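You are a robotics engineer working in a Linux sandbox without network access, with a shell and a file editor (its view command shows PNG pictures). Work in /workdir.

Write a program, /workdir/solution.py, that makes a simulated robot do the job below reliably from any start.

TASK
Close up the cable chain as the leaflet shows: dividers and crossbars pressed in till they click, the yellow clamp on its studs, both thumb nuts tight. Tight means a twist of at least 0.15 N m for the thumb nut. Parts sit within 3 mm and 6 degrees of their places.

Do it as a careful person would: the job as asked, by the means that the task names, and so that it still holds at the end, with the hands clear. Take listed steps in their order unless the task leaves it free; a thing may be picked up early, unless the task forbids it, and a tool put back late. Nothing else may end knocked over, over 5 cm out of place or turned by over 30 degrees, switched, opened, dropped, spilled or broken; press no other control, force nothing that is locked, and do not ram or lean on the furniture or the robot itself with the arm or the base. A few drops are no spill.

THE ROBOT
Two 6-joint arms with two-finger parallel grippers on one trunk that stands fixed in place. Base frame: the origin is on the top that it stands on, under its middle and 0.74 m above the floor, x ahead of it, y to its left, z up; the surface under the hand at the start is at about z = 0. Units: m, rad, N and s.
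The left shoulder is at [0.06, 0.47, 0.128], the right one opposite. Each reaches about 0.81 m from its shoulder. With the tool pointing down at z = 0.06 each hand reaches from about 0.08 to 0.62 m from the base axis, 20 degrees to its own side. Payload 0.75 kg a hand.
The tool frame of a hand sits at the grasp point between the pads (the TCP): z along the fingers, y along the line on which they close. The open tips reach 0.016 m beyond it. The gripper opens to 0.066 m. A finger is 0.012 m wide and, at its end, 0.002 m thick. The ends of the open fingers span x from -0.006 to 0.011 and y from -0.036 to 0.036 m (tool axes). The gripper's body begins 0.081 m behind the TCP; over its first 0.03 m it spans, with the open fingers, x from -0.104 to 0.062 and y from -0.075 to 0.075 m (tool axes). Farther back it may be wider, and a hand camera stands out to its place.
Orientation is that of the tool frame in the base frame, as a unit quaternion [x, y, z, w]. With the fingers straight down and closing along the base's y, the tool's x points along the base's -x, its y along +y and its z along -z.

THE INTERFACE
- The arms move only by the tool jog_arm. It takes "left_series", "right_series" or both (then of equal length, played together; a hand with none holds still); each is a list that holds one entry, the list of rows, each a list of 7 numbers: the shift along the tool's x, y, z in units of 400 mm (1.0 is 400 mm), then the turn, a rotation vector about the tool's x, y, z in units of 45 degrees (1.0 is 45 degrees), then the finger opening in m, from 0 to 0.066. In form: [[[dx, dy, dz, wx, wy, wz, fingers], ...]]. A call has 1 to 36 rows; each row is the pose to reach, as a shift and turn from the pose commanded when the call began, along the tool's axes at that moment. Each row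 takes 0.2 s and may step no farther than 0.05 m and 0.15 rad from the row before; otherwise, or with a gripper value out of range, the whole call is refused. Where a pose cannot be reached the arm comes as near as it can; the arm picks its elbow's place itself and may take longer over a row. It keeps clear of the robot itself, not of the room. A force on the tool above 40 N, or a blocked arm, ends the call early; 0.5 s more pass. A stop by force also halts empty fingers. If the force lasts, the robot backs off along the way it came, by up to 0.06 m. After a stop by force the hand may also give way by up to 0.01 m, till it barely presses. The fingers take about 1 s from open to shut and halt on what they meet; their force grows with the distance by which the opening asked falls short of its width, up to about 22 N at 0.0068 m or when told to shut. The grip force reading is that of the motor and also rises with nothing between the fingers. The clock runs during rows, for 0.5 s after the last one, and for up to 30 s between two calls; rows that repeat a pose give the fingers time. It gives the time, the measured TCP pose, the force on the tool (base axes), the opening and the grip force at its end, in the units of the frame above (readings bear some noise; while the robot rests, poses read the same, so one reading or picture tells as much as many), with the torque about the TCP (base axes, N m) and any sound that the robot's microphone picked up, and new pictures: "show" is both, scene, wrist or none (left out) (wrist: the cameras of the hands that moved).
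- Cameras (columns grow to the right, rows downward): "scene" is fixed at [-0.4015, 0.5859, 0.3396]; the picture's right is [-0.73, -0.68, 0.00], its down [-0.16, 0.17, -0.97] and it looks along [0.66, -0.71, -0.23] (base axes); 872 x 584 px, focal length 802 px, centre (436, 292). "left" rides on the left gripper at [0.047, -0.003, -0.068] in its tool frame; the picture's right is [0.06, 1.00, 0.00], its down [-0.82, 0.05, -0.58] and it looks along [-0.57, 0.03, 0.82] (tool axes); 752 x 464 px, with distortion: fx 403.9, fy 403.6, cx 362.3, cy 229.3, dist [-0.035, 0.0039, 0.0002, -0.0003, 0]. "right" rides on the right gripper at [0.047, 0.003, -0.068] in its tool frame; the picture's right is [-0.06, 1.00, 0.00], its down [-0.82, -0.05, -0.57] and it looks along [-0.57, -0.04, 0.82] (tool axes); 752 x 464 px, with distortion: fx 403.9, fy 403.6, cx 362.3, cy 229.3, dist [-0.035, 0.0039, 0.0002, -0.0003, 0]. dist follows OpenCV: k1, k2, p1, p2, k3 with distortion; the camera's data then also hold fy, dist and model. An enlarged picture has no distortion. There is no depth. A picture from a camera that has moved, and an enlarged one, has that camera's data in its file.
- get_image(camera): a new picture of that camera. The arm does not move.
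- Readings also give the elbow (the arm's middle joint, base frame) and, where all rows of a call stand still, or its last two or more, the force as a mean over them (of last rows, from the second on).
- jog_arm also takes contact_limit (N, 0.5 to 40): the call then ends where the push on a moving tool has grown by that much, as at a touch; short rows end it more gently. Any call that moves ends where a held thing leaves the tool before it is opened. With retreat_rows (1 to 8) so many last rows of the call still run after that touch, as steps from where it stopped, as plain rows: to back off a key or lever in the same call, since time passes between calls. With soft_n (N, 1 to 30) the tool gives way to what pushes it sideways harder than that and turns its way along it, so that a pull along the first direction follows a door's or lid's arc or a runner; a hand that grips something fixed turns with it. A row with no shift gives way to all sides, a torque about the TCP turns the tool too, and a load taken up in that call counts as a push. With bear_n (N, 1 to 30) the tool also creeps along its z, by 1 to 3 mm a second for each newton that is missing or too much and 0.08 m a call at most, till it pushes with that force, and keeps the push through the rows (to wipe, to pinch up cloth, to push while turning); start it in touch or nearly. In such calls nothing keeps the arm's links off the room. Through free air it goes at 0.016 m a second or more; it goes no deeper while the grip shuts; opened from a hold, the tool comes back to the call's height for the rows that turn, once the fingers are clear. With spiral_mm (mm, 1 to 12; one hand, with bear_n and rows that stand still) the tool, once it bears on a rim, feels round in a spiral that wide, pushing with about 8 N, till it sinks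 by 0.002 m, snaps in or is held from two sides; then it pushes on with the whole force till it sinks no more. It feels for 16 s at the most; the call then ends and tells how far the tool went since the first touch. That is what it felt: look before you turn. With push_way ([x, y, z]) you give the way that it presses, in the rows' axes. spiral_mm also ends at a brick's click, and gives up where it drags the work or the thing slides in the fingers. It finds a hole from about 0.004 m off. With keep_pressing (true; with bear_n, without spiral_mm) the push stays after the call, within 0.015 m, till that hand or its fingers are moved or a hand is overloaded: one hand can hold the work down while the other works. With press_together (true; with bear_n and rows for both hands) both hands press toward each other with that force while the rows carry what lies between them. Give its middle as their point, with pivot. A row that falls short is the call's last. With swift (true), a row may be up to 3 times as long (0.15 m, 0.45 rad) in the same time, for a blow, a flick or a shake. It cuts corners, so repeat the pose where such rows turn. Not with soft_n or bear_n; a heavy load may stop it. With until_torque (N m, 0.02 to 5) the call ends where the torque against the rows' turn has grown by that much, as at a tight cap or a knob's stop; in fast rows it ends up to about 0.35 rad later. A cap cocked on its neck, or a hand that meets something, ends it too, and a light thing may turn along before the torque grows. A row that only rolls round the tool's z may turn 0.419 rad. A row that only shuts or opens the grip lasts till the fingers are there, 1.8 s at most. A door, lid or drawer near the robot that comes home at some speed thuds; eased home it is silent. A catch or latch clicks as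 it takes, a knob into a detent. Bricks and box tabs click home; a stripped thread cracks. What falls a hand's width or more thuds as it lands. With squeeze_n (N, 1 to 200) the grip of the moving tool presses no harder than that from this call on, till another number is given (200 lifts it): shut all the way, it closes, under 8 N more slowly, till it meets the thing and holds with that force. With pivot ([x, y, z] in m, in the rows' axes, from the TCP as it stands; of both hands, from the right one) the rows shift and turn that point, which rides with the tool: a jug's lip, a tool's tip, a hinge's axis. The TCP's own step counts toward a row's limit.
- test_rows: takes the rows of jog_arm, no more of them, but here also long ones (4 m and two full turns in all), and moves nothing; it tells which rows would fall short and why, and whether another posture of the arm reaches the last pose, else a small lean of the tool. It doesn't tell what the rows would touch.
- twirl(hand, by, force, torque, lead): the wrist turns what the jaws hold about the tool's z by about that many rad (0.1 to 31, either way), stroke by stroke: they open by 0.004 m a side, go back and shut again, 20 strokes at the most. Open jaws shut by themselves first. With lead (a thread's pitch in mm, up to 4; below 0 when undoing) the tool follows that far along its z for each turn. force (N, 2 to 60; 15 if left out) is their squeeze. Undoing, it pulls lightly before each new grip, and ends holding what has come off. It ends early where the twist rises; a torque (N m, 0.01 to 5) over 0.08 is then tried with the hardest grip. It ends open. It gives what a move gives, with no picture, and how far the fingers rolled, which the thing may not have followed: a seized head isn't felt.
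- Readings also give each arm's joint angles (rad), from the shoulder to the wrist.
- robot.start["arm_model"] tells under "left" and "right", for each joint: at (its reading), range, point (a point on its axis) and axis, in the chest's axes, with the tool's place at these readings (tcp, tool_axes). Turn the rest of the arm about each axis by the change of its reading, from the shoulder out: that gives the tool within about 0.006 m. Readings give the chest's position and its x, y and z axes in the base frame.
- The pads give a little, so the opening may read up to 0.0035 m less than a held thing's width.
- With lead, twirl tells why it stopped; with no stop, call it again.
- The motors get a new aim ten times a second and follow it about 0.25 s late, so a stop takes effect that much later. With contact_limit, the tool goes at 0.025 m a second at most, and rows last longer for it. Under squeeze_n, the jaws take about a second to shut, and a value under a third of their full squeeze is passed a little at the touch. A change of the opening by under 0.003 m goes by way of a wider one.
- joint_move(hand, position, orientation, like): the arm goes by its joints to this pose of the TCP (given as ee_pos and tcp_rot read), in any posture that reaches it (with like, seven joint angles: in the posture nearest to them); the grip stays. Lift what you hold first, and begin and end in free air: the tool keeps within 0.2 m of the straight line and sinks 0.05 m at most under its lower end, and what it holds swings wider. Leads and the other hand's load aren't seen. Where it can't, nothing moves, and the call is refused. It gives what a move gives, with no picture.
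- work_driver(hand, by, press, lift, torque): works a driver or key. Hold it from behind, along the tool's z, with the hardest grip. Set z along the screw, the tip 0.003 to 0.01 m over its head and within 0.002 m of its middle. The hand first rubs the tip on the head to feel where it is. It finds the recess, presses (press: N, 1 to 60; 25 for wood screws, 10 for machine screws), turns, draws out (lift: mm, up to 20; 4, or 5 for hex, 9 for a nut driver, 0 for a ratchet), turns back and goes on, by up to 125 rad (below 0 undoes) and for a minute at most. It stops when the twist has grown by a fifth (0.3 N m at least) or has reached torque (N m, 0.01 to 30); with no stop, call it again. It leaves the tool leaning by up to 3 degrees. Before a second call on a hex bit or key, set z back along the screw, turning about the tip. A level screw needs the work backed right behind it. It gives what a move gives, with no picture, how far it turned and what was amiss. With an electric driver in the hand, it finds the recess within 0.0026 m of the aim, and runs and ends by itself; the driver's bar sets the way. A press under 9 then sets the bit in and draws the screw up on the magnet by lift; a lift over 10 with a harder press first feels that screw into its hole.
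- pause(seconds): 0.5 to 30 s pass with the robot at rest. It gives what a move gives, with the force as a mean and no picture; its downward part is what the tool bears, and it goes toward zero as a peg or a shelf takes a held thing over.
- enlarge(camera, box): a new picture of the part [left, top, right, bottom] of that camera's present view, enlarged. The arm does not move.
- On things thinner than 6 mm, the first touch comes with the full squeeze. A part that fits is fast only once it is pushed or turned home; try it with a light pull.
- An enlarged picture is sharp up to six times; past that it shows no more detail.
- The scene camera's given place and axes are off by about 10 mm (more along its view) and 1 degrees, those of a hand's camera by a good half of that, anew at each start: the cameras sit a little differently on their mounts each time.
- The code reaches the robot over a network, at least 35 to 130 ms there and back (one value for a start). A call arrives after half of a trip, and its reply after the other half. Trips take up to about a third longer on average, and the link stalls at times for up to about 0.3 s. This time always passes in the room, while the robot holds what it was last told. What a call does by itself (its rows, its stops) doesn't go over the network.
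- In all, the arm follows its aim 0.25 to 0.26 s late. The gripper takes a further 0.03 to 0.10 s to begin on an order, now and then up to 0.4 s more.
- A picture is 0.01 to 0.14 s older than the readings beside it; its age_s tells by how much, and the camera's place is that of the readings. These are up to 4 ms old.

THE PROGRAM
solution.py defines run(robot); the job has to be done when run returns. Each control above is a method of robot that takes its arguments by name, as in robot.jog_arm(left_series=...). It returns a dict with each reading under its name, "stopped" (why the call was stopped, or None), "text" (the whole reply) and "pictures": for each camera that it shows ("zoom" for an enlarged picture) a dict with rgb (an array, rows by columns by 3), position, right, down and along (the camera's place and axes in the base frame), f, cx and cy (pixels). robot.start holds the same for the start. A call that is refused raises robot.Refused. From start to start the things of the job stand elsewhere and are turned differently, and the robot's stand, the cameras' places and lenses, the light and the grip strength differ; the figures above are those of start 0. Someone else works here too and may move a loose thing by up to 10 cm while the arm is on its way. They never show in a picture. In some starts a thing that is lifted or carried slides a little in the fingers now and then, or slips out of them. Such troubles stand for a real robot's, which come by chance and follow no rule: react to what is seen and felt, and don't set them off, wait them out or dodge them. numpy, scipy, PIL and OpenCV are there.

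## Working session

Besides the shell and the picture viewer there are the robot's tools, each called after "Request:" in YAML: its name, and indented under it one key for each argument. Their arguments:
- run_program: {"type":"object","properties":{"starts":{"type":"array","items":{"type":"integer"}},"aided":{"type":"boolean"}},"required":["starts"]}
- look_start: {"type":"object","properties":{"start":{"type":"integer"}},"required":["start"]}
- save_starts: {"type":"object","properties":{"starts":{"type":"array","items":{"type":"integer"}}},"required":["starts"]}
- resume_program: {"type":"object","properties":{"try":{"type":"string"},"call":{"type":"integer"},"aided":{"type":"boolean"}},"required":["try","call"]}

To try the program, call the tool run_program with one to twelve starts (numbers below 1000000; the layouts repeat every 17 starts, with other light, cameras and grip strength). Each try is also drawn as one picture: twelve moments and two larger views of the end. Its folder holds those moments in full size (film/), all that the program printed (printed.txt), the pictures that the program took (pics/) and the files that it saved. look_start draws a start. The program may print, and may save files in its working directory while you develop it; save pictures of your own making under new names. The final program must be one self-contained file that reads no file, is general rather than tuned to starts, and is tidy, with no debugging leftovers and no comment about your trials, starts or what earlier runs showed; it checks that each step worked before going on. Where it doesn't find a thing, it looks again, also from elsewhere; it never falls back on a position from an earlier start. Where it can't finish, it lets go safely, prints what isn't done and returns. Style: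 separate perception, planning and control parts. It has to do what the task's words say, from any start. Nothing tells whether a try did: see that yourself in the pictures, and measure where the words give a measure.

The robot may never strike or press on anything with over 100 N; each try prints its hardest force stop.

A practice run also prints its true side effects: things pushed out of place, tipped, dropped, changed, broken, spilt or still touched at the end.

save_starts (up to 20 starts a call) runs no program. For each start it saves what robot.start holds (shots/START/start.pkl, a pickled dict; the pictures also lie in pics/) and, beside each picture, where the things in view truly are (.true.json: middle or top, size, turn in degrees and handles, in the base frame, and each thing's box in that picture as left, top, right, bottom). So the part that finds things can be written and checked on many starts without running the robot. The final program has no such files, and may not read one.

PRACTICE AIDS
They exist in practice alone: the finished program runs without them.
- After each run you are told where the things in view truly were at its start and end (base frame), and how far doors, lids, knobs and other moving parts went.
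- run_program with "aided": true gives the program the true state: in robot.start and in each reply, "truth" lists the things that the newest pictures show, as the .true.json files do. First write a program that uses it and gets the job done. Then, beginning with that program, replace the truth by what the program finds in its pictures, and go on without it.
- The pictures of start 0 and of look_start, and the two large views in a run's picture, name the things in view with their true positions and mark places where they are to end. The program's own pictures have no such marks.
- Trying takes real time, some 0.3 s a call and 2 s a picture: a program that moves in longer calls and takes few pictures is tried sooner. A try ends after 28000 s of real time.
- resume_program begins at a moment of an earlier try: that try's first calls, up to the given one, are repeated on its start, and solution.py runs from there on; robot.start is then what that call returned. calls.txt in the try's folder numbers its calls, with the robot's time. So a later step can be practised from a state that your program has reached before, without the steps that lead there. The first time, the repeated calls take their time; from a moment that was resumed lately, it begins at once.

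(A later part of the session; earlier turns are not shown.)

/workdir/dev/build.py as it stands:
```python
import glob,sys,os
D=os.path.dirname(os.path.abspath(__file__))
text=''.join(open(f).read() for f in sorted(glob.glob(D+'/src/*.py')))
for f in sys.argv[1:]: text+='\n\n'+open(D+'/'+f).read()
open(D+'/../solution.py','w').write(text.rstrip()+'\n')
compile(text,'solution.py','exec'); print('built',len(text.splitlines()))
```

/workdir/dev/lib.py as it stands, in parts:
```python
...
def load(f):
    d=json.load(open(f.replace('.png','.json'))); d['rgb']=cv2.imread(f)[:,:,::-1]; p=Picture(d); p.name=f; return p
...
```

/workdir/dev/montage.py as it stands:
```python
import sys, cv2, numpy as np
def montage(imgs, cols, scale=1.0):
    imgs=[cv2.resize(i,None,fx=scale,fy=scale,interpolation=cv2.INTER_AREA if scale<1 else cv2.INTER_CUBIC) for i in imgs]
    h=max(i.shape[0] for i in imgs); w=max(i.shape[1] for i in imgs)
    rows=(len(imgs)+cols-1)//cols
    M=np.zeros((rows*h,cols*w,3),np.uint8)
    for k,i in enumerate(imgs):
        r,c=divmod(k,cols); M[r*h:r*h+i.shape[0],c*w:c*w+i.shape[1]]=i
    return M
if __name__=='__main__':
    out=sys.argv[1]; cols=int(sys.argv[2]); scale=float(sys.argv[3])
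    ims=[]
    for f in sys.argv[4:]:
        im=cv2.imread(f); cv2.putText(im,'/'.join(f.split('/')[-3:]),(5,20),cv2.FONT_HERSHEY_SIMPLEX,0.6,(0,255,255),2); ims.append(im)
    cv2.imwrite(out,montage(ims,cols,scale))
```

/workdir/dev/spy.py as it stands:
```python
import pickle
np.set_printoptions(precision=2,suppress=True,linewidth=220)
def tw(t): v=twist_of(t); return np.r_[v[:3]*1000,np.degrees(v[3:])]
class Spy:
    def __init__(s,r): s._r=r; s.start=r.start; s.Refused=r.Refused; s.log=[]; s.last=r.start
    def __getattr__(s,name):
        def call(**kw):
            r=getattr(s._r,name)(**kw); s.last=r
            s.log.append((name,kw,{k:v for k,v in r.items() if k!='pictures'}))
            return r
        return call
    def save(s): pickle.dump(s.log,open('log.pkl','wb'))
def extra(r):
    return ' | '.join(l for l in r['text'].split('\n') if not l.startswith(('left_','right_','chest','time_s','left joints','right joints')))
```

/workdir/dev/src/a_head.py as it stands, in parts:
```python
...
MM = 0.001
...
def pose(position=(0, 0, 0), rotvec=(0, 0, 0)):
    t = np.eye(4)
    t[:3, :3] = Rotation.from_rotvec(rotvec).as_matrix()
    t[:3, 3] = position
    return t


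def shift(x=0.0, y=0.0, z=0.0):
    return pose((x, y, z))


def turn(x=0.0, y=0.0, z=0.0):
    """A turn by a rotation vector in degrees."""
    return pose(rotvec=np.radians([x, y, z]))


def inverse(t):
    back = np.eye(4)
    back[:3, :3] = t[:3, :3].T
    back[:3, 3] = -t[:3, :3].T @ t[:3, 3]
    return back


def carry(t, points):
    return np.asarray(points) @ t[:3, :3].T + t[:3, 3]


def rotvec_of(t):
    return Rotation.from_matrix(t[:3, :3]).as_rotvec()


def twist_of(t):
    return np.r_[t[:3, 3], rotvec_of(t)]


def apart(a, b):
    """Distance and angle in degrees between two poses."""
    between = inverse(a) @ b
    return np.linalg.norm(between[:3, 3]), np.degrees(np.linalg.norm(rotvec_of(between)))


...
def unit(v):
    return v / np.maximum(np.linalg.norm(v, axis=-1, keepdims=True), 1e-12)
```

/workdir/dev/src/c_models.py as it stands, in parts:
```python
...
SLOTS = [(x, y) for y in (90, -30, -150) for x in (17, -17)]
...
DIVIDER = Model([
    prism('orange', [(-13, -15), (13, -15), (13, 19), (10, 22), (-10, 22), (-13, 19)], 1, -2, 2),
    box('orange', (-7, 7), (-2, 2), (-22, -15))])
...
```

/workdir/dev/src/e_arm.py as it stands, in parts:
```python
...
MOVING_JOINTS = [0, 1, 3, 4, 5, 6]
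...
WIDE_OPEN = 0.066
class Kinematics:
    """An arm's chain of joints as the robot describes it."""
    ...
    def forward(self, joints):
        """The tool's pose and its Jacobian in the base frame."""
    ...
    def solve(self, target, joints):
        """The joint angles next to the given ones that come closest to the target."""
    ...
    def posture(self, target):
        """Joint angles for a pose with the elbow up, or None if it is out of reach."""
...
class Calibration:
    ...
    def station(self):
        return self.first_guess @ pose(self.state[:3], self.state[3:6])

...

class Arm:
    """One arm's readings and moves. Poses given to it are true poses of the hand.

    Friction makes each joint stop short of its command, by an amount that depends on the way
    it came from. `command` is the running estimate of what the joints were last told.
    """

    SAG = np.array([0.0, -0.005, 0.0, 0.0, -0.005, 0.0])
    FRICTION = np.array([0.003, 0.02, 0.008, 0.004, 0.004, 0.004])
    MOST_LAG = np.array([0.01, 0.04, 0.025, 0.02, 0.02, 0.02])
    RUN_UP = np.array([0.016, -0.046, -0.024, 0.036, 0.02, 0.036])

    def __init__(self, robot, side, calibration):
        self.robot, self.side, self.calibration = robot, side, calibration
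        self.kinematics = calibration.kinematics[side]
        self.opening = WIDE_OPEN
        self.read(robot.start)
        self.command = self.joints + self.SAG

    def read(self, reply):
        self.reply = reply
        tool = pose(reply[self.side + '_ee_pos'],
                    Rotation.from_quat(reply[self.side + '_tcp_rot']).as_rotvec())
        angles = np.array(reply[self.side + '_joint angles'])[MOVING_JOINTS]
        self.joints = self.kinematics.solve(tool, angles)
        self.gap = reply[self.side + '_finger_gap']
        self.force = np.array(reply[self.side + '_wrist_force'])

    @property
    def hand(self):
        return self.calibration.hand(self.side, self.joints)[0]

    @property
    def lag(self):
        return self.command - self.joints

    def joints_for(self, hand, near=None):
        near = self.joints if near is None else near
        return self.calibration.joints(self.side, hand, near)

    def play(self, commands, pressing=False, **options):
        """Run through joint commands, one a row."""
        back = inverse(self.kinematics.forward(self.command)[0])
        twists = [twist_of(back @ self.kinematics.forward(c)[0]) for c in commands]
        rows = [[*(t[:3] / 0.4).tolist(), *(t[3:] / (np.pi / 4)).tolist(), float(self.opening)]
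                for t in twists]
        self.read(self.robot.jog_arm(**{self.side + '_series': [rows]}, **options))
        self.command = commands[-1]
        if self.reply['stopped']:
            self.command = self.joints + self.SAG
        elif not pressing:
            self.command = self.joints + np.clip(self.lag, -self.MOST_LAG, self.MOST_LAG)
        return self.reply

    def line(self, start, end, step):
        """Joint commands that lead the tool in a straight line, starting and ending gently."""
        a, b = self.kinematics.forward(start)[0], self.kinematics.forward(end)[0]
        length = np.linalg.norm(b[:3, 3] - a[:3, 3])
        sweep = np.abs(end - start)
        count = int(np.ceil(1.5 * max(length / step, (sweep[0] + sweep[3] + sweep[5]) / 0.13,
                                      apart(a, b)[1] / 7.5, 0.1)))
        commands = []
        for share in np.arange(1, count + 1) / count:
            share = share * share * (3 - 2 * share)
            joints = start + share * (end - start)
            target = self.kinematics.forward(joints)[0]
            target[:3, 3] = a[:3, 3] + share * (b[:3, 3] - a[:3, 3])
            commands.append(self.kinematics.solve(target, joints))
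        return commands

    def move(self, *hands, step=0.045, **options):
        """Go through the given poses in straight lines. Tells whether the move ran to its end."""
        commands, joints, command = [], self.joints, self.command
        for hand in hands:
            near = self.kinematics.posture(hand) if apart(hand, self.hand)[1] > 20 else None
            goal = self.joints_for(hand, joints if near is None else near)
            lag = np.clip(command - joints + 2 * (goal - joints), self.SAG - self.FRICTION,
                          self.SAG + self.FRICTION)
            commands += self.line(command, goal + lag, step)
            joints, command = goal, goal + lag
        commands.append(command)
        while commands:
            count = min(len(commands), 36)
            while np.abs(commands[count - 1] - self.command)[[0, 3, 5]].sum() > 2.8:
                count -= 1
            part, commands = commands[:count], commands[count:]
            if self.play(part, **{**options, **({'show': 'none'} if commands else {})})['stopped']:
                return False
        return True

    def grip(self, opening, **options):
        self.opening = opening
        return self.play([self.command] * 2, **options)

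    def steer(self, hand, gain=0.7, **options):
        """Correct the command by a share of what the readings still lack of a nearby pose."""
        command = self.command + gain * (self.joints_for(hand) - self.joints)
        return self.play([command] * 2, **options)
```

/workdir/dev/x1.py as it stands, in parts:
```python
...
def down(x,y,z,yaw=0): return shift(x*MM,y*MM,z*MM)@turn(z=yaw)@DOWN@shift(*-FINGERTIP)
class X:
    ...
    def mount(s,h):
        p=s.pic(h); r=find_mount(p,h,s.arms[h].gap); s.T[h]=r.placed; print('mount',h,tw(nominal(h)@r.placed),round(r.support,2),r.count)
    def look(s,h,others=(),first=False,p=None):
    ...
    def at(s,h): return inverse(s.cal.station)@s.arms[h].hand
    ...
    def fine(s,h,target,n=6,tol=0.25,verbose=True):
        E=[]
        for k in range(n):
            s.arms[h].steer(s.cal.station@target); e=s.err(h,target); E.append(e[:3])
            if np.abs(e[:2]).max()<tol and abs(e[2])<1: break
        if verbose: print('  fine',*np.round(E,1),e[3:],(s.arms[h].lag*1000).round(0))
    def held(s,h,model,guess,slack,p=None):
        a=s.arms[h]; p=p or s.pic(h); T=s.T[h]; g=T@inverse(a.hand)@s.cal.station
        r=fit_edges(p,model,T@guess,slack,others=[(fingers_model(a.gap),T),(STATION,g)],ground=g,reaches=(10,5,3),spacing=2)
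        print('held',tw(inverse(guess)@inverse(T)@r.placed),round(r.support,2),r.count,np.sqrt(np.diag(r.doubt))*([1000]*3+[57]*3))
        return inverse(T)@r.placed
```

Request:
run_program:
  starts: [1]
  aided: true

```text
start 1: the program ran to its end; ended at 117 s after 68 calls; force stops 0; side effects: none; picture: runs/016_start1/film.png
truly, at the start (base frame, m): hose clamp middle [0.099, -0.282, 0.009], turned -81.0 degrees; hose divider middle [0.205, 0.135, 0.026], turned 0.0 degrees; hose divider middle [0.205, 0.091, 0.026], turned 0.0 degrees; hose divider middle [0.205, 0.047, 0.026], turned 0.0 degrees; hose divider middle [0.205, 0.003, 0.026], turned 0.0 degrees; hose divider middle [0.205, -0.041, 0.026], turned 0.0 degrees; hose divider middle [0.205, -0.085, 0.026], turned 0.0 degrees; crossbar middle [0.139, 0.337, 0.004], turned 14.0 degrees; crossbar middle [0.248, 0.358, 0.012], turned 0.0 degrees; crossbar middle [0.3, 0.352, 0.012], turned 1.0 degrees; crossbar middle [0.467, 0.308, 0.004], turned -27.0 degrees; crossbar middle [0.392, 0.355, 0.012], turned -2.0 degrees; thumb nut middle [0.382, -0.298, 0.008], turned 81.0 degrees; thumb nut middle [0.27, -0.269, 0.008], turned -156.0 degrees; cable chain leaflet middle [0.558, -0.044, 0.133], turned -90.0 degrees
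truly, at the end (base frame, m): hose clamp middle [0.099, -0.282, 0.009], turned -81.0 degrees; hose divider middle [0.205, 0.135, 0.026], turned 0.0 degrees; hose divider middle [0.205, 0.091, 0.026], turned 0.0 degrees; hose divider middle [0.205, 0.047, 0.026], turned 0.0 degrees; hose divider middle [0.205, 0.003, 0.026], turned 0.0 degrees; hose divider middle [0.205, -0.041, 0.026], turned 0.0 degrees; hose divider middle [0.205, -0.085, 0.026], turned 0.0 degrees; crossbar middle [0.139, 0.337, 0.004], turned 14.0 degrees; crossbar middle [0.248, 0.358, 0.012], turned 0.0 degrees; crossbar middle [0.3, 0.352, 0.012], turned 1.0 degrees; crossbar middle [0.467, 0.308, 0.004], turned -27.0 degrees; crossbar middle [0.392, 0.355, 0.012], turned -2.0 degrees; thumb nut middle [0.382, -0.298, 0.008], turned 81.0 degrees; thumb nut middle [0.27, -0.269, 0.008], turned -156.0 degrees; cable chain leaflet middle [0.558, -0.044, 0.133], turned -90.0 degrees
tan 0.1 x10
[[-0.3 -0.   1.2  0.9  0.1 -0.9 -0.1 -1.1]
 [-0.3  0.1 -0.2 -0.1 -0.1  0.1 -0.2  0. ]
 [-0.5 -0.8 -0.3 -0.4 -0.3 -0.6 -0.4 -0.2]]
tan 0.25 x8
[[ 0.   1.9  1.9  1.6  0.1 -1.3 -2.2 -2.4]
 [ 0.  -0.   0.  -0.3  0.1  0.4 -0.   0. ]
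 [-0.3 -0.3 -0.2  0.3 -0.2 -0.2  0.2 -0.3]]
tan 0.5 x4
[[ 0.   2.6  2.   1.7  0.  -2.1 -1.6 -2.1]
 [ 0.   0.   0.2 -0.1  0.  -0.1 -0.1  0. ]
 [-0.2 -0.1 -0.1 -0.2 -0.1 -0.1 -0.1 -0.2]]
tan 1 x2
[[ 0.   1.9  1.2  2.4 -0.1 -2.1 -1.6 -2. ]
 [ 0.  -0.4  0.4  0.   0.1 -0.2  0.   0.2]
 [-0.1  0.   0.   0.  -0.1 -0.1  0.1  0. ]]
tan 2 x1
[[ 0.   1.8  1.8  2.6 -0.  -1.9 -2.2 -1.8]
 [ 0.  -0.2  0.1  0.   0.3 -0.1 -0.2  0.2]
 [ 0.   0.  -0.1  0.  -0.2 -0.2 -0.2  0.3]]
down
[[  0.   -0. ]
 [  0.7  -1.2]
 [ -8.9 -11.9]]
down 0.1 x10
[[-1.  -0.1 -0.   0.1  0.1 -0.2]
 [ 0.3 -0.   0.6 -0.8  0.1 -0.1]
 [-1.  -0.8 -0.8 -2.3 -0.4 -0.8]]
down 0.25 x8
[[ 0.   0.3 -0.1 -0.   0.   0.1]
 [-0.3  0.5 -0.1 -0.6  0.2  0.4]
 [-2.7 -0.8 -1.9 -2.7 -0.6 -1. ]]
down 0.5 x4
[[-0.1  0.1  0.  -0.3  0.4 -0.2]
 [-0.1  1.  -0.6 -0.4 -0.3  0.2]
 [-2.1 -0.5 -2.4 -2.4 -1.4 -1.1]]
down 2 x1
[[-0.2  0.1 -0.   0.  -0.  -0.2]
 [-0.6  0.9 -0.4  0.4 -0.6  0.5]
 [-3.  -0.2 -1.9 -1.9 -2.1 -1.9]]
```

```bash
cd /workdir/dev; python3 - <<'E'
s=open('src/e_arm.py').read()
s=s[:s.index("class Arm:")]+'''class Arm:
    """One arm's readings and moves. Poses given to it are true poses of the hand.

    Friction holds each joint until its command leads it by a certain amount. `leads` keeps a
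    running estimate of that amount for both directions, and `command` one of the last command.
    """

    LEADS = np.array([[-0.003, -0.027, -0.01, -0.005, -0.009, -0.005],
                      [0.003, 0.016, 0.009, 0.005, 0.001, 0.005]])
    MOST_LAG = np.array([0.012, 0.045, 0.03, 0.025, 0.025, 0.025])
    SHOULDER_STIFFNESS = 280.0

    def __init__(self, robot, side, calibration):
        self.robot, self.side, self.calibration = robot, side, calibration
        self.kinematics = calibration.kinematics[side]
        self.opening = WIDE_OPEN
        self.leads = self.LEADS.copy()
        self.read(robot.start)
        self.command = self.joints.copy()

    def read(self, reply):
        """Take over a reply; the joints are blended from the rounded pose and angles in it."""
        self.reply = reply
        angles = np.array(reply[self.side + '_joint angles'])[MOVING_JOINTS]
        tool, jacobian = self.kinematics.forward(angles)
        read = Rotation.from_quat(reply[self.side + '_tcp_rot']).as_rotvec()
        miss = np.r_[reply[self.side + '_ee_pos'] - tool[:3, 3],
                     rotvec_of(pose(rotvec=read) @ inverse(tool))]
        weighted = jacobian.T * [100, 100, 100, 1, 1, 1]
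        self.joints = angles + np.linalg.solve(weighted @ jacobian + np.eye(6), weighted @ miss)
        self.gap = reply[self.side + '_finger_gap']
        self.force = np.array(reply[self.side + '_wrist_force'])

    @property
    def hand(self):
        return self.calibration.hand(self.side, self.joints)[0]

    @property
    def lag(self):
        return self.command - self.joints

    def joints_for(self, hand, near=None):
        near = self.joints if near is None else near
        return self.calibration.joints(self.side, hand, near)

    def lead_for(self, way):
        """The lead that moves each joint the given way, or that rests it where that is zero."""
        return np.where(way == 0, self.leads.mean(0), np.where(way > 0, *self.leads[::-1]))

    def play(self, commands, **options):
        """Run through joint commands, one a row. Tells whether they ran to their end."""
        back = inverse(self.kinematics.forward(self.command)[0])
        twists = [twist_of(back @ self.kinematics.forward(c)[0]) for c in commands]
        rows = [[*(t[:3] / 0.4).tolist(), *(t[3:] / (np.pi / 4)).tolist(), float(self.opening)]
                for t in twists]
        self.read(self.robot.jog_arm(**{self.side + '_series': [rows]}, **options))
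        self.command = self.joints.copy() if self.reply['stopped'] else commands[-1]
        return not self.reply['stopped']

    def learn_leads(self, way, moved):
        """Learn from a move in free air that was meant to take the joints the given way."""
        self.command = self.joints + np.clip(self.lag, -self.MOST_LAG, self.MOST_LAG)
        for joint in np.flatnonzero(way):
            sign = np.sign(way[joint])
            lead = self.leads[int(sign > 0), joint]
            if moved[joint] * sign > min(0.001, 0.5 * abs(way[joint])):
                lead += 0.5 * (self.lag[joint] - lead)
            else:
                lead = self.lag[joint] + 0.0005 * sign
            self.leads[int(sign > 0), joint] = lead
        middle = self.leads.mean(0)
        half = np.maximum((self.leads[1] - self.leads[0]) / 2, 0.0015)
        self.leads = np.array([middle - half, middle + half])

    def line(self, start, end, step):
        """Joint commands that lead the tool in a straight line, starting and ending gently."""
        a, b = self.kinematics.forward(start)[0], self.kinematics.forward(end)[0]
        length = np.linalg.norm(b[:3, 3] - a[:3, 3])
        sweep = np.abs(end - start)
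        rolling = max(sweep[3], abs(end[5] - start[5] - (end[0] - start[0])), sweep[5] - sweep[0])
        count = int(np.ceil(1.25 * max(length / step, apart(a, b)[1] / 7.5, rolling / 0.14, 0.1)))
        commands = []
        for share in np.arange(1, count + 1) / count:
            share = 0.5 * share + 0.5 * share * share * (3 - 2 * share)
            joints = start + share * (end - start)
            target = self.kinematics.forward(joints)[0]
            target[:3, 3] = a[:3, 3] + share * (b[:3, 3] - a[:3, 3])
            commands.append(self.kinematics.solve(target, joints))
        return commands

    def move(self, *hands, step=0.045, **options):
        """Go through free air in straight lines. Tells whether the move ran to its end."""
        commands, joints, command = [], self.joints, self.command
        for hand in hands:
            near = self.kinematics.posture(hand) if apart(hand, self.hand)[1] > 20 else None
            goal = self.joints_for(hand, joints if near is None else near)
            way = np.where(np.abs(goal - joints) > 0.001, goal - joints, 0.0)
            commands += self.line(command, goal + self.lead_for(way), step)
            before, joints, command = joints, goal, commands[-1]
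        commands.append(command)
        while commands:
            count = min(len(commands), 36)
            while np.abs(commands[count - 1] - self.command)[[0, 3, 5]].sum() > 2.9:
                count -= 1
            part, commands = commands[:count], commands[count:]
            if not self.play(part, **{**options, **({'show': 'none'} if commands else {})}):
                return False
        self.learn_leads(way * ((np.abs(way) > 0.006) | (len(hands) == 1)), self.joints - before)
        return True

    def grip(self, opening, **options):
        self.opening = opening
        return self.play([self.command], **options)

    def landing(self, point, spot):
        """How far from a spot a point of the hand would land if the shoulder alone lowered it.

        Also gives how that changes with the waist and the wrist's pitch.
        """
        hand = self.hand
        jacobian = self.kinematics.forward(self.joints)[1]
        rates = jacobian[:3] + np.cross(jacobian[3:].T, hand[:3, :3] @ point).T
        fall = np.c_[np.eye(2), -rates[:2, 1] / rates[2, 1]]
        return fall @ (carry(hand, point) - spot), fall @ rates[:, [0, 4]]

    def aim(self, point, spot, tolerance, tries=8):
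        """Trim waist and wrist until the point would land on the spot."""
        for _ in range(tries):
            miss, rates = self.landing(point, spot)
            if np.abs(miss).max() < tolerance:
                return True
            trim = -np.linalg.solve(rates, miss)
            way, before = np.zeros(6), self.joints
            way[[0, 4]] = trim * (np.abs(trim) * np.linalg.norm(rates, axis=0) > 0.6 * tolerance)
            if not self.play([self.joints + way + self.lead_for(way)]):
                return False
            self.learn_leads(way, self.joints - before)
        return False

    def sink(self, depth, force=0.0, rows=3, **options):
        """Lower the hand by the shoulder alone, and press with a force where it is held up."""
        lever = -self.kinematics.forward(self.joints)[1][2, 1]
        way = np.eye(6)[1] * depth / lever
        start = self.joints + self.lead_for(way)
        way[1] += force * lever / self.SHOULDER_STIFFNESS
        return self.play([start + way * (row + 1) / rows for row in range(rows)], **options)


'''
open('src/e_arm.py','w').write(s)
s=open('x1.py').read()
s=s.replace("s.arms[h].steer(s.cal.station@target);","s.arms[h].move(s.cal.station@target,step=.03);")
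open('x1.py','w').write(s)
E
cat > e1.py <<'E'
def run(robot):
    robot=Spy(robot)
    try: go(robot)
    finally: robot.save()
def go(robot):
    d=np.array([t['centre'] for t in robot.start['truth'] if 'divider' in t['name']])
    x=X(robot,shift(d[0,0]+.15,d[:,1].mean(),0)); L,R=x.arms['left'],x.arms['right']; S=lambda: x.cal.station
    R.move(down(330,-420,200,0))
    L.move(S()@down(-60,330,260,60),show='wrist'); x.mount('left')
    L.move(S()@down(-40,60,150,0),show='wrist'); x.look('left',first=True)
    h='left'; y=110
    L.opening=0.02
    L.move(S()@down(-150,y,90,0),S()@down(-150,y,55,0),show='wrist'); x.look(h)
    L.move(S()@down(-150,y,22,0),step=0.02); x.fine(h,down(-150,y,22,0),tol=0.7)
    L.grip(0.0); G=inverse(x.at(h))@shift(-.15,y*MM,.026)
    L.move(S()@down(-150,y,90,0),step=0.02)
    for sx,sy in SLOTS[:1]+SLOTS[3:4]:
        L.move(S()@down(sx,sy,60,-90),S()@down(sx,sy,32,-90),show='wrist'); p=x.look(h,[(DIVIDER,G)])
        G=x.held(h,DIVIDER,G,[.002,.001,.002,.02,.05,.02],p); tab=carry(G,[0,0,-.022])
        goal=lambda z: shift(sx*MM,sy*MM,(23+z)*MM)@turn(z=-90)@inverse(G)
        def where(tag): print(tag,(carry(x.at(h),tab)*1000-[sx,sy,1]).round(1),L.force,(L.lag*1000).round(0),extra(L.reply))
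        for off in ((0,0),(0,0),(.6,0),(-.6,0),(0,.6),(0,-.6)):
            L.move(S()@goal(10),step=.03); n=len(robot.log); z=carry(x.at(h),tab)[2]
            spot=carry(S(),np.array([sx+off[0],sy+off[1],8])*MM); e0=L.landing(tab,spot)[0]*1000
            ok=L.aim(tab,spot,0.25*MM); print(off,'first',e0.round(1),round(z*1000-8,1),'aimed',ok,len(robot.log)-n,(L.landing(tab,spot)[0]*1000).round(1),end=' ')
            L.sink(carry(x.at(h),tab)[2]-0.005); where('sunk')
        if sy==90: L.move(S()@goal(12)); L.move(S()@down(sx,sy,60,-90))
    print((L.leads*1000).round(1))
    for k in range(3):
        L.move(S()@goal(10),step=.03); L.aim(tab,carry(S(),np.array([sx,sy,8])*MM),0.25*MM); L.sink(carry(x.at(h),tab)[2]-0.005); where('sunk')
        if carry(x.at(h),tab)[2]<0.0065: break
    for F in (0,5,10,15,20,25,30,35):
        L.sink(max(0.0001,carry(x.at(h),tab)[2]-0.001),F); where('press %d'%F)
    L.sink(0.0001,0); where('ease')
    L.sink(-0.006,0); where('pull'); L.sink(-0.006,-4); where('pull')
    x.held(h,DIVIDER,G,[.002,.001,.002,.02,.05,.02])
E
python3 build.py spy.py x1.py e1.py
```

```text
built 840
```

Request:
run_program:
  starts: [1]
  aided: true

```text
start 1: the program ran to its end; ended at 150 s after 147 calls; force stops 0; side effects: duct divider1 is still touched; picture: runs/017_start1/film.png
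truly, at the start (base frame, m): hose clamp middle [0.099, -0.282, 0.009], turned -81.0 degrees; hose divider middle [0.205, 0.135, 0.026], turned 0.0 degrees; hose divider middle [0.205, 0.091, 0.026], turned 0.0 degrees; hose divider middle [0.205, 0.047, 0.026], turned 0.0 degrees; hose divider middle [0.205, 0.003, 0.026], turned 0.0 degrees; hose divider middle [0.205, -0.041, 0.026], turned 0.0 degrees; hose divider middle [0.205, -0.085, 0.026], turned 0.0 degrees; crossbar middle [0.139, 0.337, 0.004], turned 14.0 degrees; crossbar middle [0.248, 0.358, 0.012], turned 0.0 degrees; crossbar middle [0.3, 0.352, 0.012], turned 1.0 degrees; crossbar middle [0.467, 0.308, 0.004], turned -27.0 degrees; crossbar middle [0.392, 0.355, 0.012], turned -2.0 degrees; thumb nut middle [0.382, -0.298, 0.008], turned 81.0 degrees; thumb nut middle [0.27, -0.269, 0.008], turned -156.0 degrees; cable chain leaflet middle [0.558, -0.044, 0.133], turned -90.0 degrees
truly, at the end (base frame, m): hose clamp middle [0.099, -0.282, 0.009], turned -81.0 degrees; hose divider middle [0.338, -0.006, 0.042], turned -92.0 degrees; hose divider middle [0.205, 0.091, 0.026], turned 0.0 degrees; hose divider middle [0.205, 0.047, 0.026], turned 0.0 degrees; hose divider middle [0.205, 0.003, 0.026], turned 0.0 degrees; hose divider middle [0.205, -0.041, 0.026], turned 0.0 degrees; hose divider middle [0.205, -0.085, 0.026], turned 0.0 degrees; crossbar middle [0.139, 0.337, 0.004], turned 14.0 degrees; crossbar middle [0.467, 0.308, 0.004], turned -27.0 degrees; crossbar middle [0.392, 0.355, 0.012], turned -2.0 degrees; thumb nut middle [0.382, -0.298, 0.008], turned 81.0 degrees; thumb nut middle [0.27, -0.269, 0.008], turned -156.0 degrees; cable chain leaflet middle [0.558, -0.044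, 0.133], turned -90.0 degrees
-0.2] sunk [-0.7  0.2  4.8] [ 3.7 -3.5  4.5] [-1. 20.  0. -3.  7.  2.] 
(0.6, 0) first [-2.1  0.7] 3.1 aimed False 8 [-0.6 -0.2] sunk [-1.  -0.7  5.9] [0.5 0.5 5.9] [-2. 21.  4. -4.  1.  1.] 
(-0.6, 0) first [0.2 0.5] 2.8 aimed False 8 [-0.6  0.7] sunk [-2.6  0.   6.8] [ 0.1 -1.2  8.1] [-0. 24.  1. -7.  2.  1.] 
(0, 0.6) first [-0.8 -0.9] 4.7 aimed False 8 [-1.4  0.9] sunk [-2.7  1.5  6.8] [ 1.8 -1.7  9.7] [-0. 23.  5. -7.  1.  0.] 
(0, -0.6) first [-3.   0.8] 2.7 aimed False 8 [-0.8 -0. ] sunk [-2.  -0.8  6.6] [ 0.4 -0.9  8.2] [-3. 23.  4. -5.  1.  3.] 
look left 0.76 505 miss [-0.1   0.25  0.26  0.25  0.   -0.02] after [ 0.01  0.06 -0.04  0.1   0.    0.01]
held [-0.05 -0.06 -0.    0.18 -0.01  0.76] 0.71 82 [0.09 0.06 0.18 0.15 0.16 0.25]
(0, 0) first [0.4 0.5] 2.0 aimed False 8 [-0.6  0.9] sunk [-0.4  0.   5.6] [-6.6 10.   2.5] [-1. 19.  2. -2. -1. -0.] 
(0, 0) first [ 0.2 -0.8] -1.0 aimed False 8 [-0.3  0.2] sunk [ 0.1 -0.1  2.7] [-1.6  2.3  2.2] [ 0. 15.  2. -3.  1. -0.] 
(0.6, 0) first [-0.9 -0.1] 1.0 aimed False 8 [-0.1  0.6] sunk [0.5 0.5 5.8] [-7.4 10.2  3.3] [-0. 20.  4. -4. -4. -1.] 
(-0.6, 0) first [1.2 0.8] 1.4 aimed True 3 [0.2 0.1] sunk [-0.6  0.   2.5] [-3.4  7.   1. ] [-1. 15.  1. -4. -2. -0.] 
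(0, 0.6) first [ 1.4 -2.1] 2.4 aimed False 8 [ 0.2 -0.1] sunk [0.1 1.5 6.2] [-8.  12.4  5. ] [-1. 20.  9. -2. -9. -2.] 
(0, -0.6) first [ 0.1 -0.4] 10.5 aimed False 8 [0.3 0.1] sunk [-0.2 -0.   2.9] [ 1.6 -2.8  3.4] [-3. 18.  5. -1.  0. -2.] 
[[ -3.2 -42.1   3.   -9.3 -10.4  -5.5]
 [  1.   17.1  17.2   0.4  -1.    2.7]]
sunk [-0.4 -0.1  3.6] [-0.6  0.3  3.1] [-1. 18.  7. -4. -0.  2.] 
press 0 [-0.3 -0.1 -0.3] [ 5.8 -8.2  8.8] [-0. 20.  4. -3.  7. -3.] heard: snap
press 5 [-0.  -0.2 -0.3] [ 0.4 -1.9 11.1] [-0. 27. 10. -2. -2. -2.] 
press 10 [-0.  -0.2 -0.3] [-5.4  9.9 11.9] [ 0. 37. 11. -4. -4. -0.] 
press 15 [ 0.  -0.1 -0.3] [-5.8  8.8 15.8] [ -1.  43.  18.  -1. -10.  -2.] 
press 20 [ 0.1 -0.1 -0.3] [-7.7 14.7 17.5] [-0. 56. 12. -3. -5. -2.] 
press 25 [ 0.1  0.  -0.3] [-3.5  7.7 22.2] [-0. 65. 13. -3. -7. -2.] 
press 30 [ 0.2  0.2 -0.3] [-1.2  2.5 28.2] [-1. 75. 12.  0. -5. -3.] 
press 35 [ 0.2  0.3 -0.3] [-3.1  6.4 29.8] [-1. 85. 12. -1. -6. -2.] 
ease [ 0.2  0.2 -0.6] [ 3.6 -6.9  8.5] [ 0. 16. 11. -5. -3. -2.] 
pull [-0.4  0.4  4.7] [ 0.6 -0.8 -6.3] [ -0. -42.  12.  -4. -13.  -0.] heard: pop
pull [ 1.  -1.3 18.3] [  8.7 -14.7   0.3] [ -1. -34.  11.   1.  -7.  -1.] 
held [ 0.04 -0.04  0.1  -0.25 -1.13  0.25] 0.72 100 [0.09 0.04 0.18 0.12 0.18 0.18]
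```

```bash
head -12 /workdir/runs/017_start1/printed.txt | cut -c1-200
```

```text
mount left [ 7.24 -7.33 -3.66  0.18 -0.46  0.73] 0.95 353
look left 0.76 1070 miss [ 5.32 -3.58 -0.69  2.66  0.92 -2.98] after [-0.01  0.01  0.    0.    0.    0.  ]
look left 0.71 381 miss [-2.32  3.16 -0.48  0.01  0.18  0.15] after [-0.08 -0.01 -0.2  -0.01  0.1   0.01]
  fine [-0.7 -0.7 -0.5] [-0.7  0.7 -0.7] [-0.1  0.5 -0.5] [0.13 0.01 0.47] [ -5.   2. -12.   2.   0.  -3.]
look left 0.77 461 miss [ 1.09  0.73 -0.53  0.27 -0.43 -0.07] after [ 0.01  0.01  0.01  0.02 -0.01 -0.  ]
held [ 0.34 -0.23 -0.11 -0.27 -0.06 -0.26] 0.88 71 [0.09 0.07 0.18 0.23 0.16 0.29]
(0, 0) first [-0.8 -0.5] 3.7 aimed False 8 [-1.6 -0.6] sunk [-2.8 -0.5  6.7] [-4.   5.2  6.9] [ 0. 24.  1. -5.  3.  1.] 
(0, 0) first [-1.7 -0.1] 0.3 aimed True 4 [-0.2 -0.2] sunk [-0.7  0.2  4.8] [ 3.7 -3.5  4.5] [-1. 20.  0. -3.  7.  2.] 
(0.6, 0) first [-2.1  0.7] 3.1 aimed False 8 [-0.6 -0.2] sunk [-1.  -0.7  5.9] [0.5 0.5 5.9] [-2. 21.  4. -4.  1.  1.] 
(-0.6, 0) first [0.2 0.5] 2.8 aimed False 8 [-0.6  0.7] sunk [-2.6  0.   6.8] [ 0.1 -1.2  8.1] [-0. 24.  1. -7.  2.  1.] 
(0, 0.6) first [-0.8 -0.9] 4.7 aimed False 8 [-1.4  0.9] sunk [-2.7  1.5  6.8] [ 1.8 -1.7  9.7] [-0. 23.  5. -7.  1.  0.] 
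(0, -0.6) first [-3.   0.8] 2.7 aimed False 8 [-0.8 -0. ] sunk [-2.  -0.8  6.6] [ 0.4 -0.9  8.2] [-3. 23.  4. -5.  1.  3.] 
```

```bash
cd /workdir/dev; cat > t7.py <<'E'
from lib import *
L=pickle.load(open(sys.argv[1]+'/log.pkl','rb')); a,b=int(sys.argv[2]),int(sys.argv[3]); h=sys.argv[4] if len(sys.argv)>4 else 'left'
st=pickle.load(open('../shots/1/start.pkl','rb'))
K=Kinematics(st['arm_model'][h],st['chest position'])
rd=lambda r:pose(r[h+'_ee_pos'],Rotation.from_quat(r[h+'_tcp_rot']).as_rotvec())
def joints(r):
    q=np.array(r[h+'_joint angles'])[MOVING_JOINTS]; T,J=K.forward(q); R=rd(r); e=np.r_[R[:3,3]-T[:3,3],rotvec_of(R@inverse(T))]
    W=np.diag(1/np.array([6e-5]*3+[6e-4]*3)**2); return q+np.linalg.solve(J.T@W@J+np.eye(6)/6e-4**2,J.T@W@e)
cmd=rd(st); q0=c0=None
np.set_printoptions(formatter={'float':'{:5.1f}'.format})
for k,(n,kw,r) in enumerate(L):
    if h+'_series' not in kw: continue
    row=np.array(kw[h+'_series'][0][-1]); cmd=cmd@pose(row[:3]*.4,row[3:6]*np.pi/4)
    q=joints(r); c=K.solve(cmd,q)
    if a<=k<b: print(k,len(kw[h+'_series'][0]),'dc',(c-c0)*1000,'dq',(q-q0)*1000,'lag',(c-q)*1000,'dp',(rd(r)[:3,3]-p0)*1000)
    q0,c0,p0=q,c,rd(r)[:3,3]
E
python3 t7.py ../runs/017_start1 26 58
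```

```text
26 3 dc [  4.3  24.9   2.2   0.2  -2.8  -0.3] dq [ -0.6  -0.2   2.9   2.0  -3.5  -2.8] lag [  0.3  19.9   0.4  -4.3   5.4   2.3] dp [ -0.2   0.1  -0.7]
27 3 dc [  6.3 -50.7 -24.7 -13.5  17.8  15.5] dq [  4.4  -3.2 -13.3  -8.7  22.4  13.5] lag [  2.3 -27.6 -11.0  -9.1   0.8   4.3] dp [ -0.3  -0.2   5.3]
28 1 dc [ -9.0  22.0  14.6   6.9 -10.4  -5.4] dq [ -4.9  -0.1  -0.4   5.5  -6.4  -0.6] lag [ -1.9  -5.4   4.0  -7.7  -3.2  -0.5] dp [  1.9  -0.3   0.1]
29 1 dc [  1.8  -0.1  -0.4   5.5  -0.5  -0.6] dq [  0.1  -0.2   0.2   4.9  -0.0  -3.0] lag [ -0.2  -5.4   3.4  -7.1  -3.7   1.9] dp [ -0.8  -0.6   0.0]
30 1 dc [ -5.2  -0.2   0.2   4.9  -2.2  -3.0] dq [ -1.5  -0.2   0.3  -0.2   0.1  -1.7] lag [ -3.9  -5.4   3.3  -2.0  -6.0   0.6] dp [  0.5   0.6   0.0]
31 1 dc [ -0.3  -0.2   0.3  -0.2  -2.6  -1.7] dq [ -2.0   0.2  -0.4  -0.0  -0.2  -2.0] lag [ -2.3  -5.8   4.0  -2.2  -8.4   0.9] dp [  0.8   0.5   0.0]
32 1 dc [  6.6   0.2  -0.4  -0.0  -2.0  -2.0] dq [  2.3  -0.2   0.2  -0.0  -5.3   2.2] lag [  2.0  -5.4   3.4  -2.2  -5.1  -3.3] dp [ -0.2  -1.5   0.0]
33 1 dc [ -5.9  -0.2   0.2   0.0  11.5   2.2] dq [ -0.4   0.2  -0.3   0.4   5.2  -1.3] lag [ -3.5  -5.8   3.9  -2.5   1.2   0.3] dp [ -0.5   0.8   0.0]
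34 1 dc [ -1.3   0.3  -0.4   0.4  -9.5  -1.3] dq [ -5.8  -0.6   1.1   6.0  -7.2  -7.7] lag [  1.0  -5.0   2.5  -8.2  -1.1   6.6] dp [  1.9   0.3  -0.1]
35 1 dc [  3.9  -0.6   1.1   6.0   7.8  -7.7] dq [  3.5  -0.5   0.7   0.3   4.9   3.1] lag [  1.4  -5.0   2.9  -2.5   1.8  -4.2] dp [ -2.0  -0.3   0.1]
36 3 dc [ -1.2  34.7   0.5   0.3  -2.8   3.1] dq [  0.6   9.3  -0.1   3.3   0.2  -2.4] lag [ -0.4  20.4   3.5  -5.5  -1.1   1.3] dp [ -1.2   0.0  -4.4]
37 3 dc [  8.9 -56.1  -0.5 -23.6   7.7  15.2] dq [  6.9  -8.8   1.1 -21.1   2.2  15.5] lag [  1.5 -26.9   1.8  -8.0   4.4   1.0] dp [  0.5   0.4   4.0]
38 1 dc [  1.2  21.5   1.7   6.1  -9.7  -3.2] dq [  0.9  -0.3   1.1   5.3  -2.1  -9.2] lag [  1.8  -5.1   2.4  -7.2  -3.2   7.1] dp [ -1.0  -1.0  -0.2]
39 1 dc [ -5.6  -0.3   1.1   5.3   3.0  -9.3] dq [ -2.9   0.2   1.9   5.8  -2.2  -5.0] lag [ -0.9  -5.6   1.7  -7.7   2.0   2.8] dp [  0.1   0.3  -0.7]
40 1 dc [ -2.3   0.2   1.9   5.8  -2.2  -5.0] dq [ -0.1  -0.4   1.2  -0.0  -0.9  -0.0] lag [ -3.1  -5.0   2.4  -1.9   0.6  -2.2] dp [ -0.1   0.2  -0.1]
41 1 dc [ -2.4  -0.4   1.2  -0.0  -5.3  -0.0] dq [ -3.4   0.3   0.3  -0.2   0.6  -1.4] lag [ -2.1  -5.7   3.2  -1.7  -5.3  -0.8] dp [  1.1   1.3  -0.2]
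42 1 dc [  5.6   0.3   0.3  -0.2  -2.5  -1.5] dq [  0.6   0.0  -0.0  -0.1  -0.0  -0.4] lag [  2.9  -5.4   3.6  -1.8  -7.8  -1.8] dp [ -0.2  -0.2   0.0]
43 1 dc [  1.6   0.0  -0.1  -0.1  -2.5  -0.4] dq [  0.3  -0.5   1.0   6.3  -9.3  -8.3] lag [  4.1  -4.9   2.5  -8.2  -1.0   6.1] dp [  0.0  -2.1  -0.1]
44 1 dc [ -8.9  -0.5   1.0   6.3  10.3  -8.3] dq [ -4.2  -0.0   0.7   4.5   3.9  -5.5] lag [ -0.6  -5.3   2.8  -6.4   5.4   3.3] dp [  0.2   1.6  -0.2]
45 1 dc [  2.0  -0.0   0.7   4.5   0.3  -5.5] dq [ -0.6  -0.2   1.1   1.8   4.1  -0.7] lag [  2.0  -5.1   2.5  -3.7   1.5  -1.5] dp [ -0.7   0.8  -0.2]
46 3 dc [ -0.6  30.5   0.9   1.8  -2.3  -0.7] dq [  0.3   1.5   2.5   6.3  -1.3  -3.0] lag [  1.1  23.9   0.9  -8.1   0.5   0.8] dp [ -1.5  -0.3  -1.4]
47 2 dc [ 12.1 -29.1 -23.9 -29.0  12.0  31.6] dq [  9.2   1.5 -20.1 -26.0  17.8  26.4] lag [  4.0  -6.8  -2.9 -11.1  -5.3   5.9] dp [  2.2  -1.8   5.0]
48 1 dc [ -8.2   1.3   8.6   8.6   2.4  -7.5] dq [ -1.5  -0.5   1.1  -0.1  -1.7  -2.4] lag [ -2.8  -5.0   4.6  -2.4  -1.2   0.8] dp [  0.5   0.5  -0.1]
49 1 dc [ -0.4  -0.5   1.1  -0.1   1.0  -2.4] dq [ -0.0   0.2   2.2   0.0  -2.2   0.0] lag [ -3.2  -5.7   3.6  -2.5   2.0  -1.5] dp [ -0.1   0.1  -0.7]
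50 1 dc [ -1.5   0.2   2.2   0.0  -3.1   0.0] dq [  0.2   0.1   2.4   0.1  -1.6   0.1] lag [ -4.8  -5.5   3.4  -2.6   0.5  -1.6] dp [ -0.4   0.3  -0.7]
51 1 dc [ -1.7   0.1   2.3   0.1  -1.6   0.1] dq [ -2.2  -0.6   3.7  -0.3  -3.0  -1.5] lag [ -4.4  -4.8   2.1  -2.2   2.0  -0.0] dp [  0.5   1.1  -0.7]
52 1 dc [  9.8  -0.6   3.6  -0.3  -8.5  -1.5] dq [ -0.0  -0.3   0.7   6.5   0.0  -6.1] lag [  5.4  -5.1   5.0  -9.1  -6.6   4.6] dp [ -1.1  -0.6  -0.1]
53 1 dc [-12.1  -0.3   0.7   6.6  -3.2  -6.2] dq [ -6.9  -0.2   0.9   4.3  -9.5  -5.3] lag [  0.2  -5.1   4.7  -6.8  -0.4   3.7] dp [  2.9   0.4  -0.2]
54 1 dc [  9.0  -0.2   0.9   4.3   8.4  -5.3] dq [  7.5   0.2   3.0   2.2   0.9  -0.2] lag [  1.7  -5.6   2.7  -4.7   7.2  -1.3] dp [ -3.7  -1.8  -1.0]
55 1 dc [ -9.4   0.2   3.0   2.2   1.6  -0.2] dq [ -6.6  -0.3   3.2   5.0   4.3  -1.7] lag [ -1.1  -5.1   2.5  -7.5   4.5   0.2] dp [  0.4   2.9  -0.7]
56 3 dc [  2.1  29.1   3.0   5.0  -3.2  -1.7] dq [ -0.5   1.3   0.6   5.5   2.6  -2.3] lag [  1.5  22.7   4.9  -8.0  -1.4   0.7] dp [ -1.1   0.1  -0.8]
57 3 dc [ 11.8 -51.3 -21.1 -27.7   9.2  25.9] dq [ 13.5  -0.0 -10.3 -24.8   9.1  23.9] lag [ -0.2 -28.5  -5.8 -10.9  -1.2   2.7] dp [ -0.3  -2.3   3.0]
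```

```bash
cd /workdir/dev; cat > e2.py <<'E'
def run(robot):
    robot=Spy(robot)
    try: go(robot)
    finally: robot.save()
def go(robot):
    x=X(robot,shift(0.355,0.025,0)); L,R=x.arms['left'],x.arms['right']; S=lambda: x.cal.station
    R.move(down(330,-420,200,0))
    L.move(S()@down(0,30,140,-90))
    J=L.kinematics.forward(L.command)[1]; tan=unit(J[:3,0]); rad=np.cross([0,0,1],tan)
    def ramp(name,d,n):
        Q=[]; q0=L.joints.copy()
        for k in range(n):
            L.play([L.command+d]); Q.append((L.joints-q0)*1000)
        print(name,(d*1000).round(2)); 
        for j in (0,2,3,4,5): print('  ',j,' '.join('%5.1f'%v for v in np.array(Q)[:,j]))
    ramp('j5',np.eye(6)[5]*.002,18)
    ramp('j3',np.eye(6)[3]*.001,22)
    ramp('tan',np.linalg.solve(J,np.r_[tan*.0002,0,0,0]),22)
    ramp('tilt',np.linalg.solve(J,np.r_[0,0,0,rad*.002]),18)
E
python3 build.py spy.py x1.py e2.py
```

```text
built 823
```

Request:
run_program:
  starts: [1]
  aided: true

```text
start 1: the program ran to its end; ended at 71 s after 82 calls; force stops 0; side effects: none; picture: runs/018_start1/film.png
truly, at the start (base frame, m): hose clamp middle [0.099, -0.282, 0.009], turned -81.0 degrees; hose divider middle [0.205, 0.135, 0.026], turned 0.0 degrees; hose divider middle [0.205, 0.091, 0.026], turned 0.0 degrees; hose divider middle [0.205, 0.047, 0.026], turned 0.0 degrees; hose divider middle [0.205, 0.003, 0.026], turned 0.0 degrees; hose divider middle [0.205, -0.041, 0.026], turned 0.0 degrees; hose divider middle [0.205, -0.085, 0.026], turned 0.0 degrees; crossbar middle [0.139, 0.337, 0.004], turned 14.0 degrees; crossbar middle [0.248, 0.358, 0.012], turned 0.0 degrees; crossbar middle [0.3, 0.352, 0.012], turned 1.0 degrees; crossbar middle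 [0.467, 0.308, 0.004], turned -27.0 degrees; crossbar middle [0.392, 0.355, 0.012], turned -2.0 degrees; thumb nut middle [0.382, -0.298, 0.008], turned 81.0 degrees; thumb nut middle [0.27, -0.269, 0.008], turned -156.0 degrees; cable chain leaflet middle [0.558, -0.044, 0.133], turned -90.0 degrees
truly, at the end (base frame, m): hose clamp middle [0.099, -0.282, 0.009], turned -81.0 degrees; hose divider middle [0.205, 0.135, 0.026], turned 0.0 degrees; hose divider middle [0.205, 0.091, 0.026], turned 0.0 degrees; hose divider middle [0.205, 0.047, 0.026], turned 0.0 degrees; hose divider middle [0.205, 0.003, 0.026], turned 0.0 degrees; hose divider middle [0.205, -0.041, 0.026], turned 0.0 degrees; hose divider middle [0.205, -0.085, 0.026], turned 0.0 degrees; crossbar middle [0.139, 0.337, 0.004], turned 14.0 degrees; crossbar middle [0.248, 0.358, 0.012], turned 0.0 degrees; crossbar middle [0.3, 0.352, 0.012], turned 1.0 degrees; crossbar middle [0.467, 0.308, 0.004], turned -27.0 degrees; crossbar middle [0.392, 0.355, 0.012], turned -2.0 degrees; thumb nut middle [0.382, -0.298, 0.008], turned 81.0 degrees; thumb nut middle [0.27, -0.269, 0.008], turned -156.0 degrees; cable chain leaflet middle [0.558, -0.044, 0.133], turned -90.0 degrees
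-3.1
   2   0.6   1.6   2.8   2.5   2.0   2.1   2.1   2.2   1.8   1.7   0.9   0.9   0.9   0.1  -0.1  -1.0   2.7   2.6
   3  -0.1  -0.2  -0.1  -0.1  -1.0  -1.9  -2.0  -1.6  -0.6  -0.4  -1.3  -1.3  -1.3  -1.1  -1.3  -1.3   2.8   1.5
   4   0.0  -1.0  -1.2  -1.0  -0.2  -0.3  -0.5  -0.6   0.3   0.8   3.4   3.4   3.2   5.7   5.3   6.0  -1.2   4.2
   5  -0.1  -2.0  -2.2  -2.2   0.9   1.1   1.0   0.9   6.5   6.6  10.3  10.3  10.2  14.6  14.6  14.6  20.2  25.6
j3 [0. 0. 0. 1. 0. 0.]
   0  -0.0  -0.0   0.1   0.1  -0.3  -0.8  -0.8  -0.9  -0.9  -0.8  -0.5  -0.5   0.0  -0.3  -0.2  -0.2  -0.2  -0.3  -0.2  -0.1  -0.1   0.4
   2  -0.3  -0.3  -1.5  -1.5  -1.6   0.1   0.3  -0.1  -0.1   0.1  -0.3  -0.2  -1.0  -2.2  -2.4  -2.4  -2.2  -3.0  -3.2  -3.8  -3.8  -4.6
   3  -0.0  -0.0   0.0   0.0   2.0   5.4   5.4   5.8   5.8   5.8   5.9   5.9   9.3  10.4  10.4  10.4  10.9  14.5  14.6  14.6  14.6  17.7
   4  -0.2  -0.2   0.4   0.4   0.1  -4.0  -4.2  -3.3  -3.3  -3.3  -3.8  -3.9   3.8   7.0   7.0   7.0   6.2   7.3   7.2   7.4   7.4   7.1
   5  -0.0  -0.0   0.0   0.0   2.3   2.0   2.0   2.0   2.0   2.0   2.2   2.2   2.5   2.4   2.4   2.4   1.0   0.9   1.0   1.0   1.0   1.3
tan [ 0.39  0.   -0.    0.01  0.    0.39]
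   0  -0.0   0.0   0.0   0.1   0.1   0.4   0.4   1.0   1.2   0.8   1.4   1.9   4.2   4.5   4.6   4.8   5.1   5.1   5.6   5.8   5.8   6.5
   2   0.4   0.6   0.8   1.0   0.5   0.6   0.7   0.9   1.3   2.3   1.1   0.2   0.8   0.7   0.5   0.8   0.8   0.9   0.3   1.2   1.2   1.3
   3   0.0   0.0  -0.0   0.0   0.0   0.1   0.1  -0.1   0.1   1.0   1.1   1.2   1.2   1.2   1.3   2.2   2.2   2.2   2.0   2.0   2.0   2.1
   4  -0.3  -0.5  -0.7  -0.7  -1.2  -1.3  -1.4  -1.4  -1.8  -2.7  -1.4  -0.6  -0.3  -0.3  -0.4  -0.4  -0.5  -0.6  -1.3  -2.1  -2.1  -2.2
   5  -0.0  -0.0  -0.0   0.1   0.0   0.2   0.2   0.5   0.6   0.4   1.2   1.4   3.6   3.7   3.8   4.9   5.0   5.0   5.3   5.4   5.4   6.7
tilt [ 0.78  0.    0.   -1.99 -0.    0.78]
   0   0.2   0.2   1.8   2.0   2.1   2.2   4.8   5.1   5.1   5.5   5.5   9.6   9.6   9.7  10.0  10.0  13.9  14.0
   2   0.0   0.1   2.6   3.2   4.6   4.8   5.7   5.7   5.7   6.1   6.3   6.7   6.7   6.7   6.7   6.7   6.7   8.1
   3   0.1   0.1  -2.4  -2.0  -2.0  -1.9 -11.4 -12.3 -12.3 -12.4 -12.4 -21.7 -21.7 -21.9 -22.8 -22.8 -32.2 -32.2
   4  -0.1  -0.2  -6.3  -6.7  -7.3  -7.3  -7.0  -7.0  -7.1  -7.0  -7.5  -7.4  -7.5  -7.5  -7.5  -7.5  -7.5  -9.2
   5   0.1   0.1   0.1   1.0   1.0   1.0   2.8   3.0   3.0   4.1   4.2   6.8   6.8   6.8   7.0   7.0  12.9  12.9
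```

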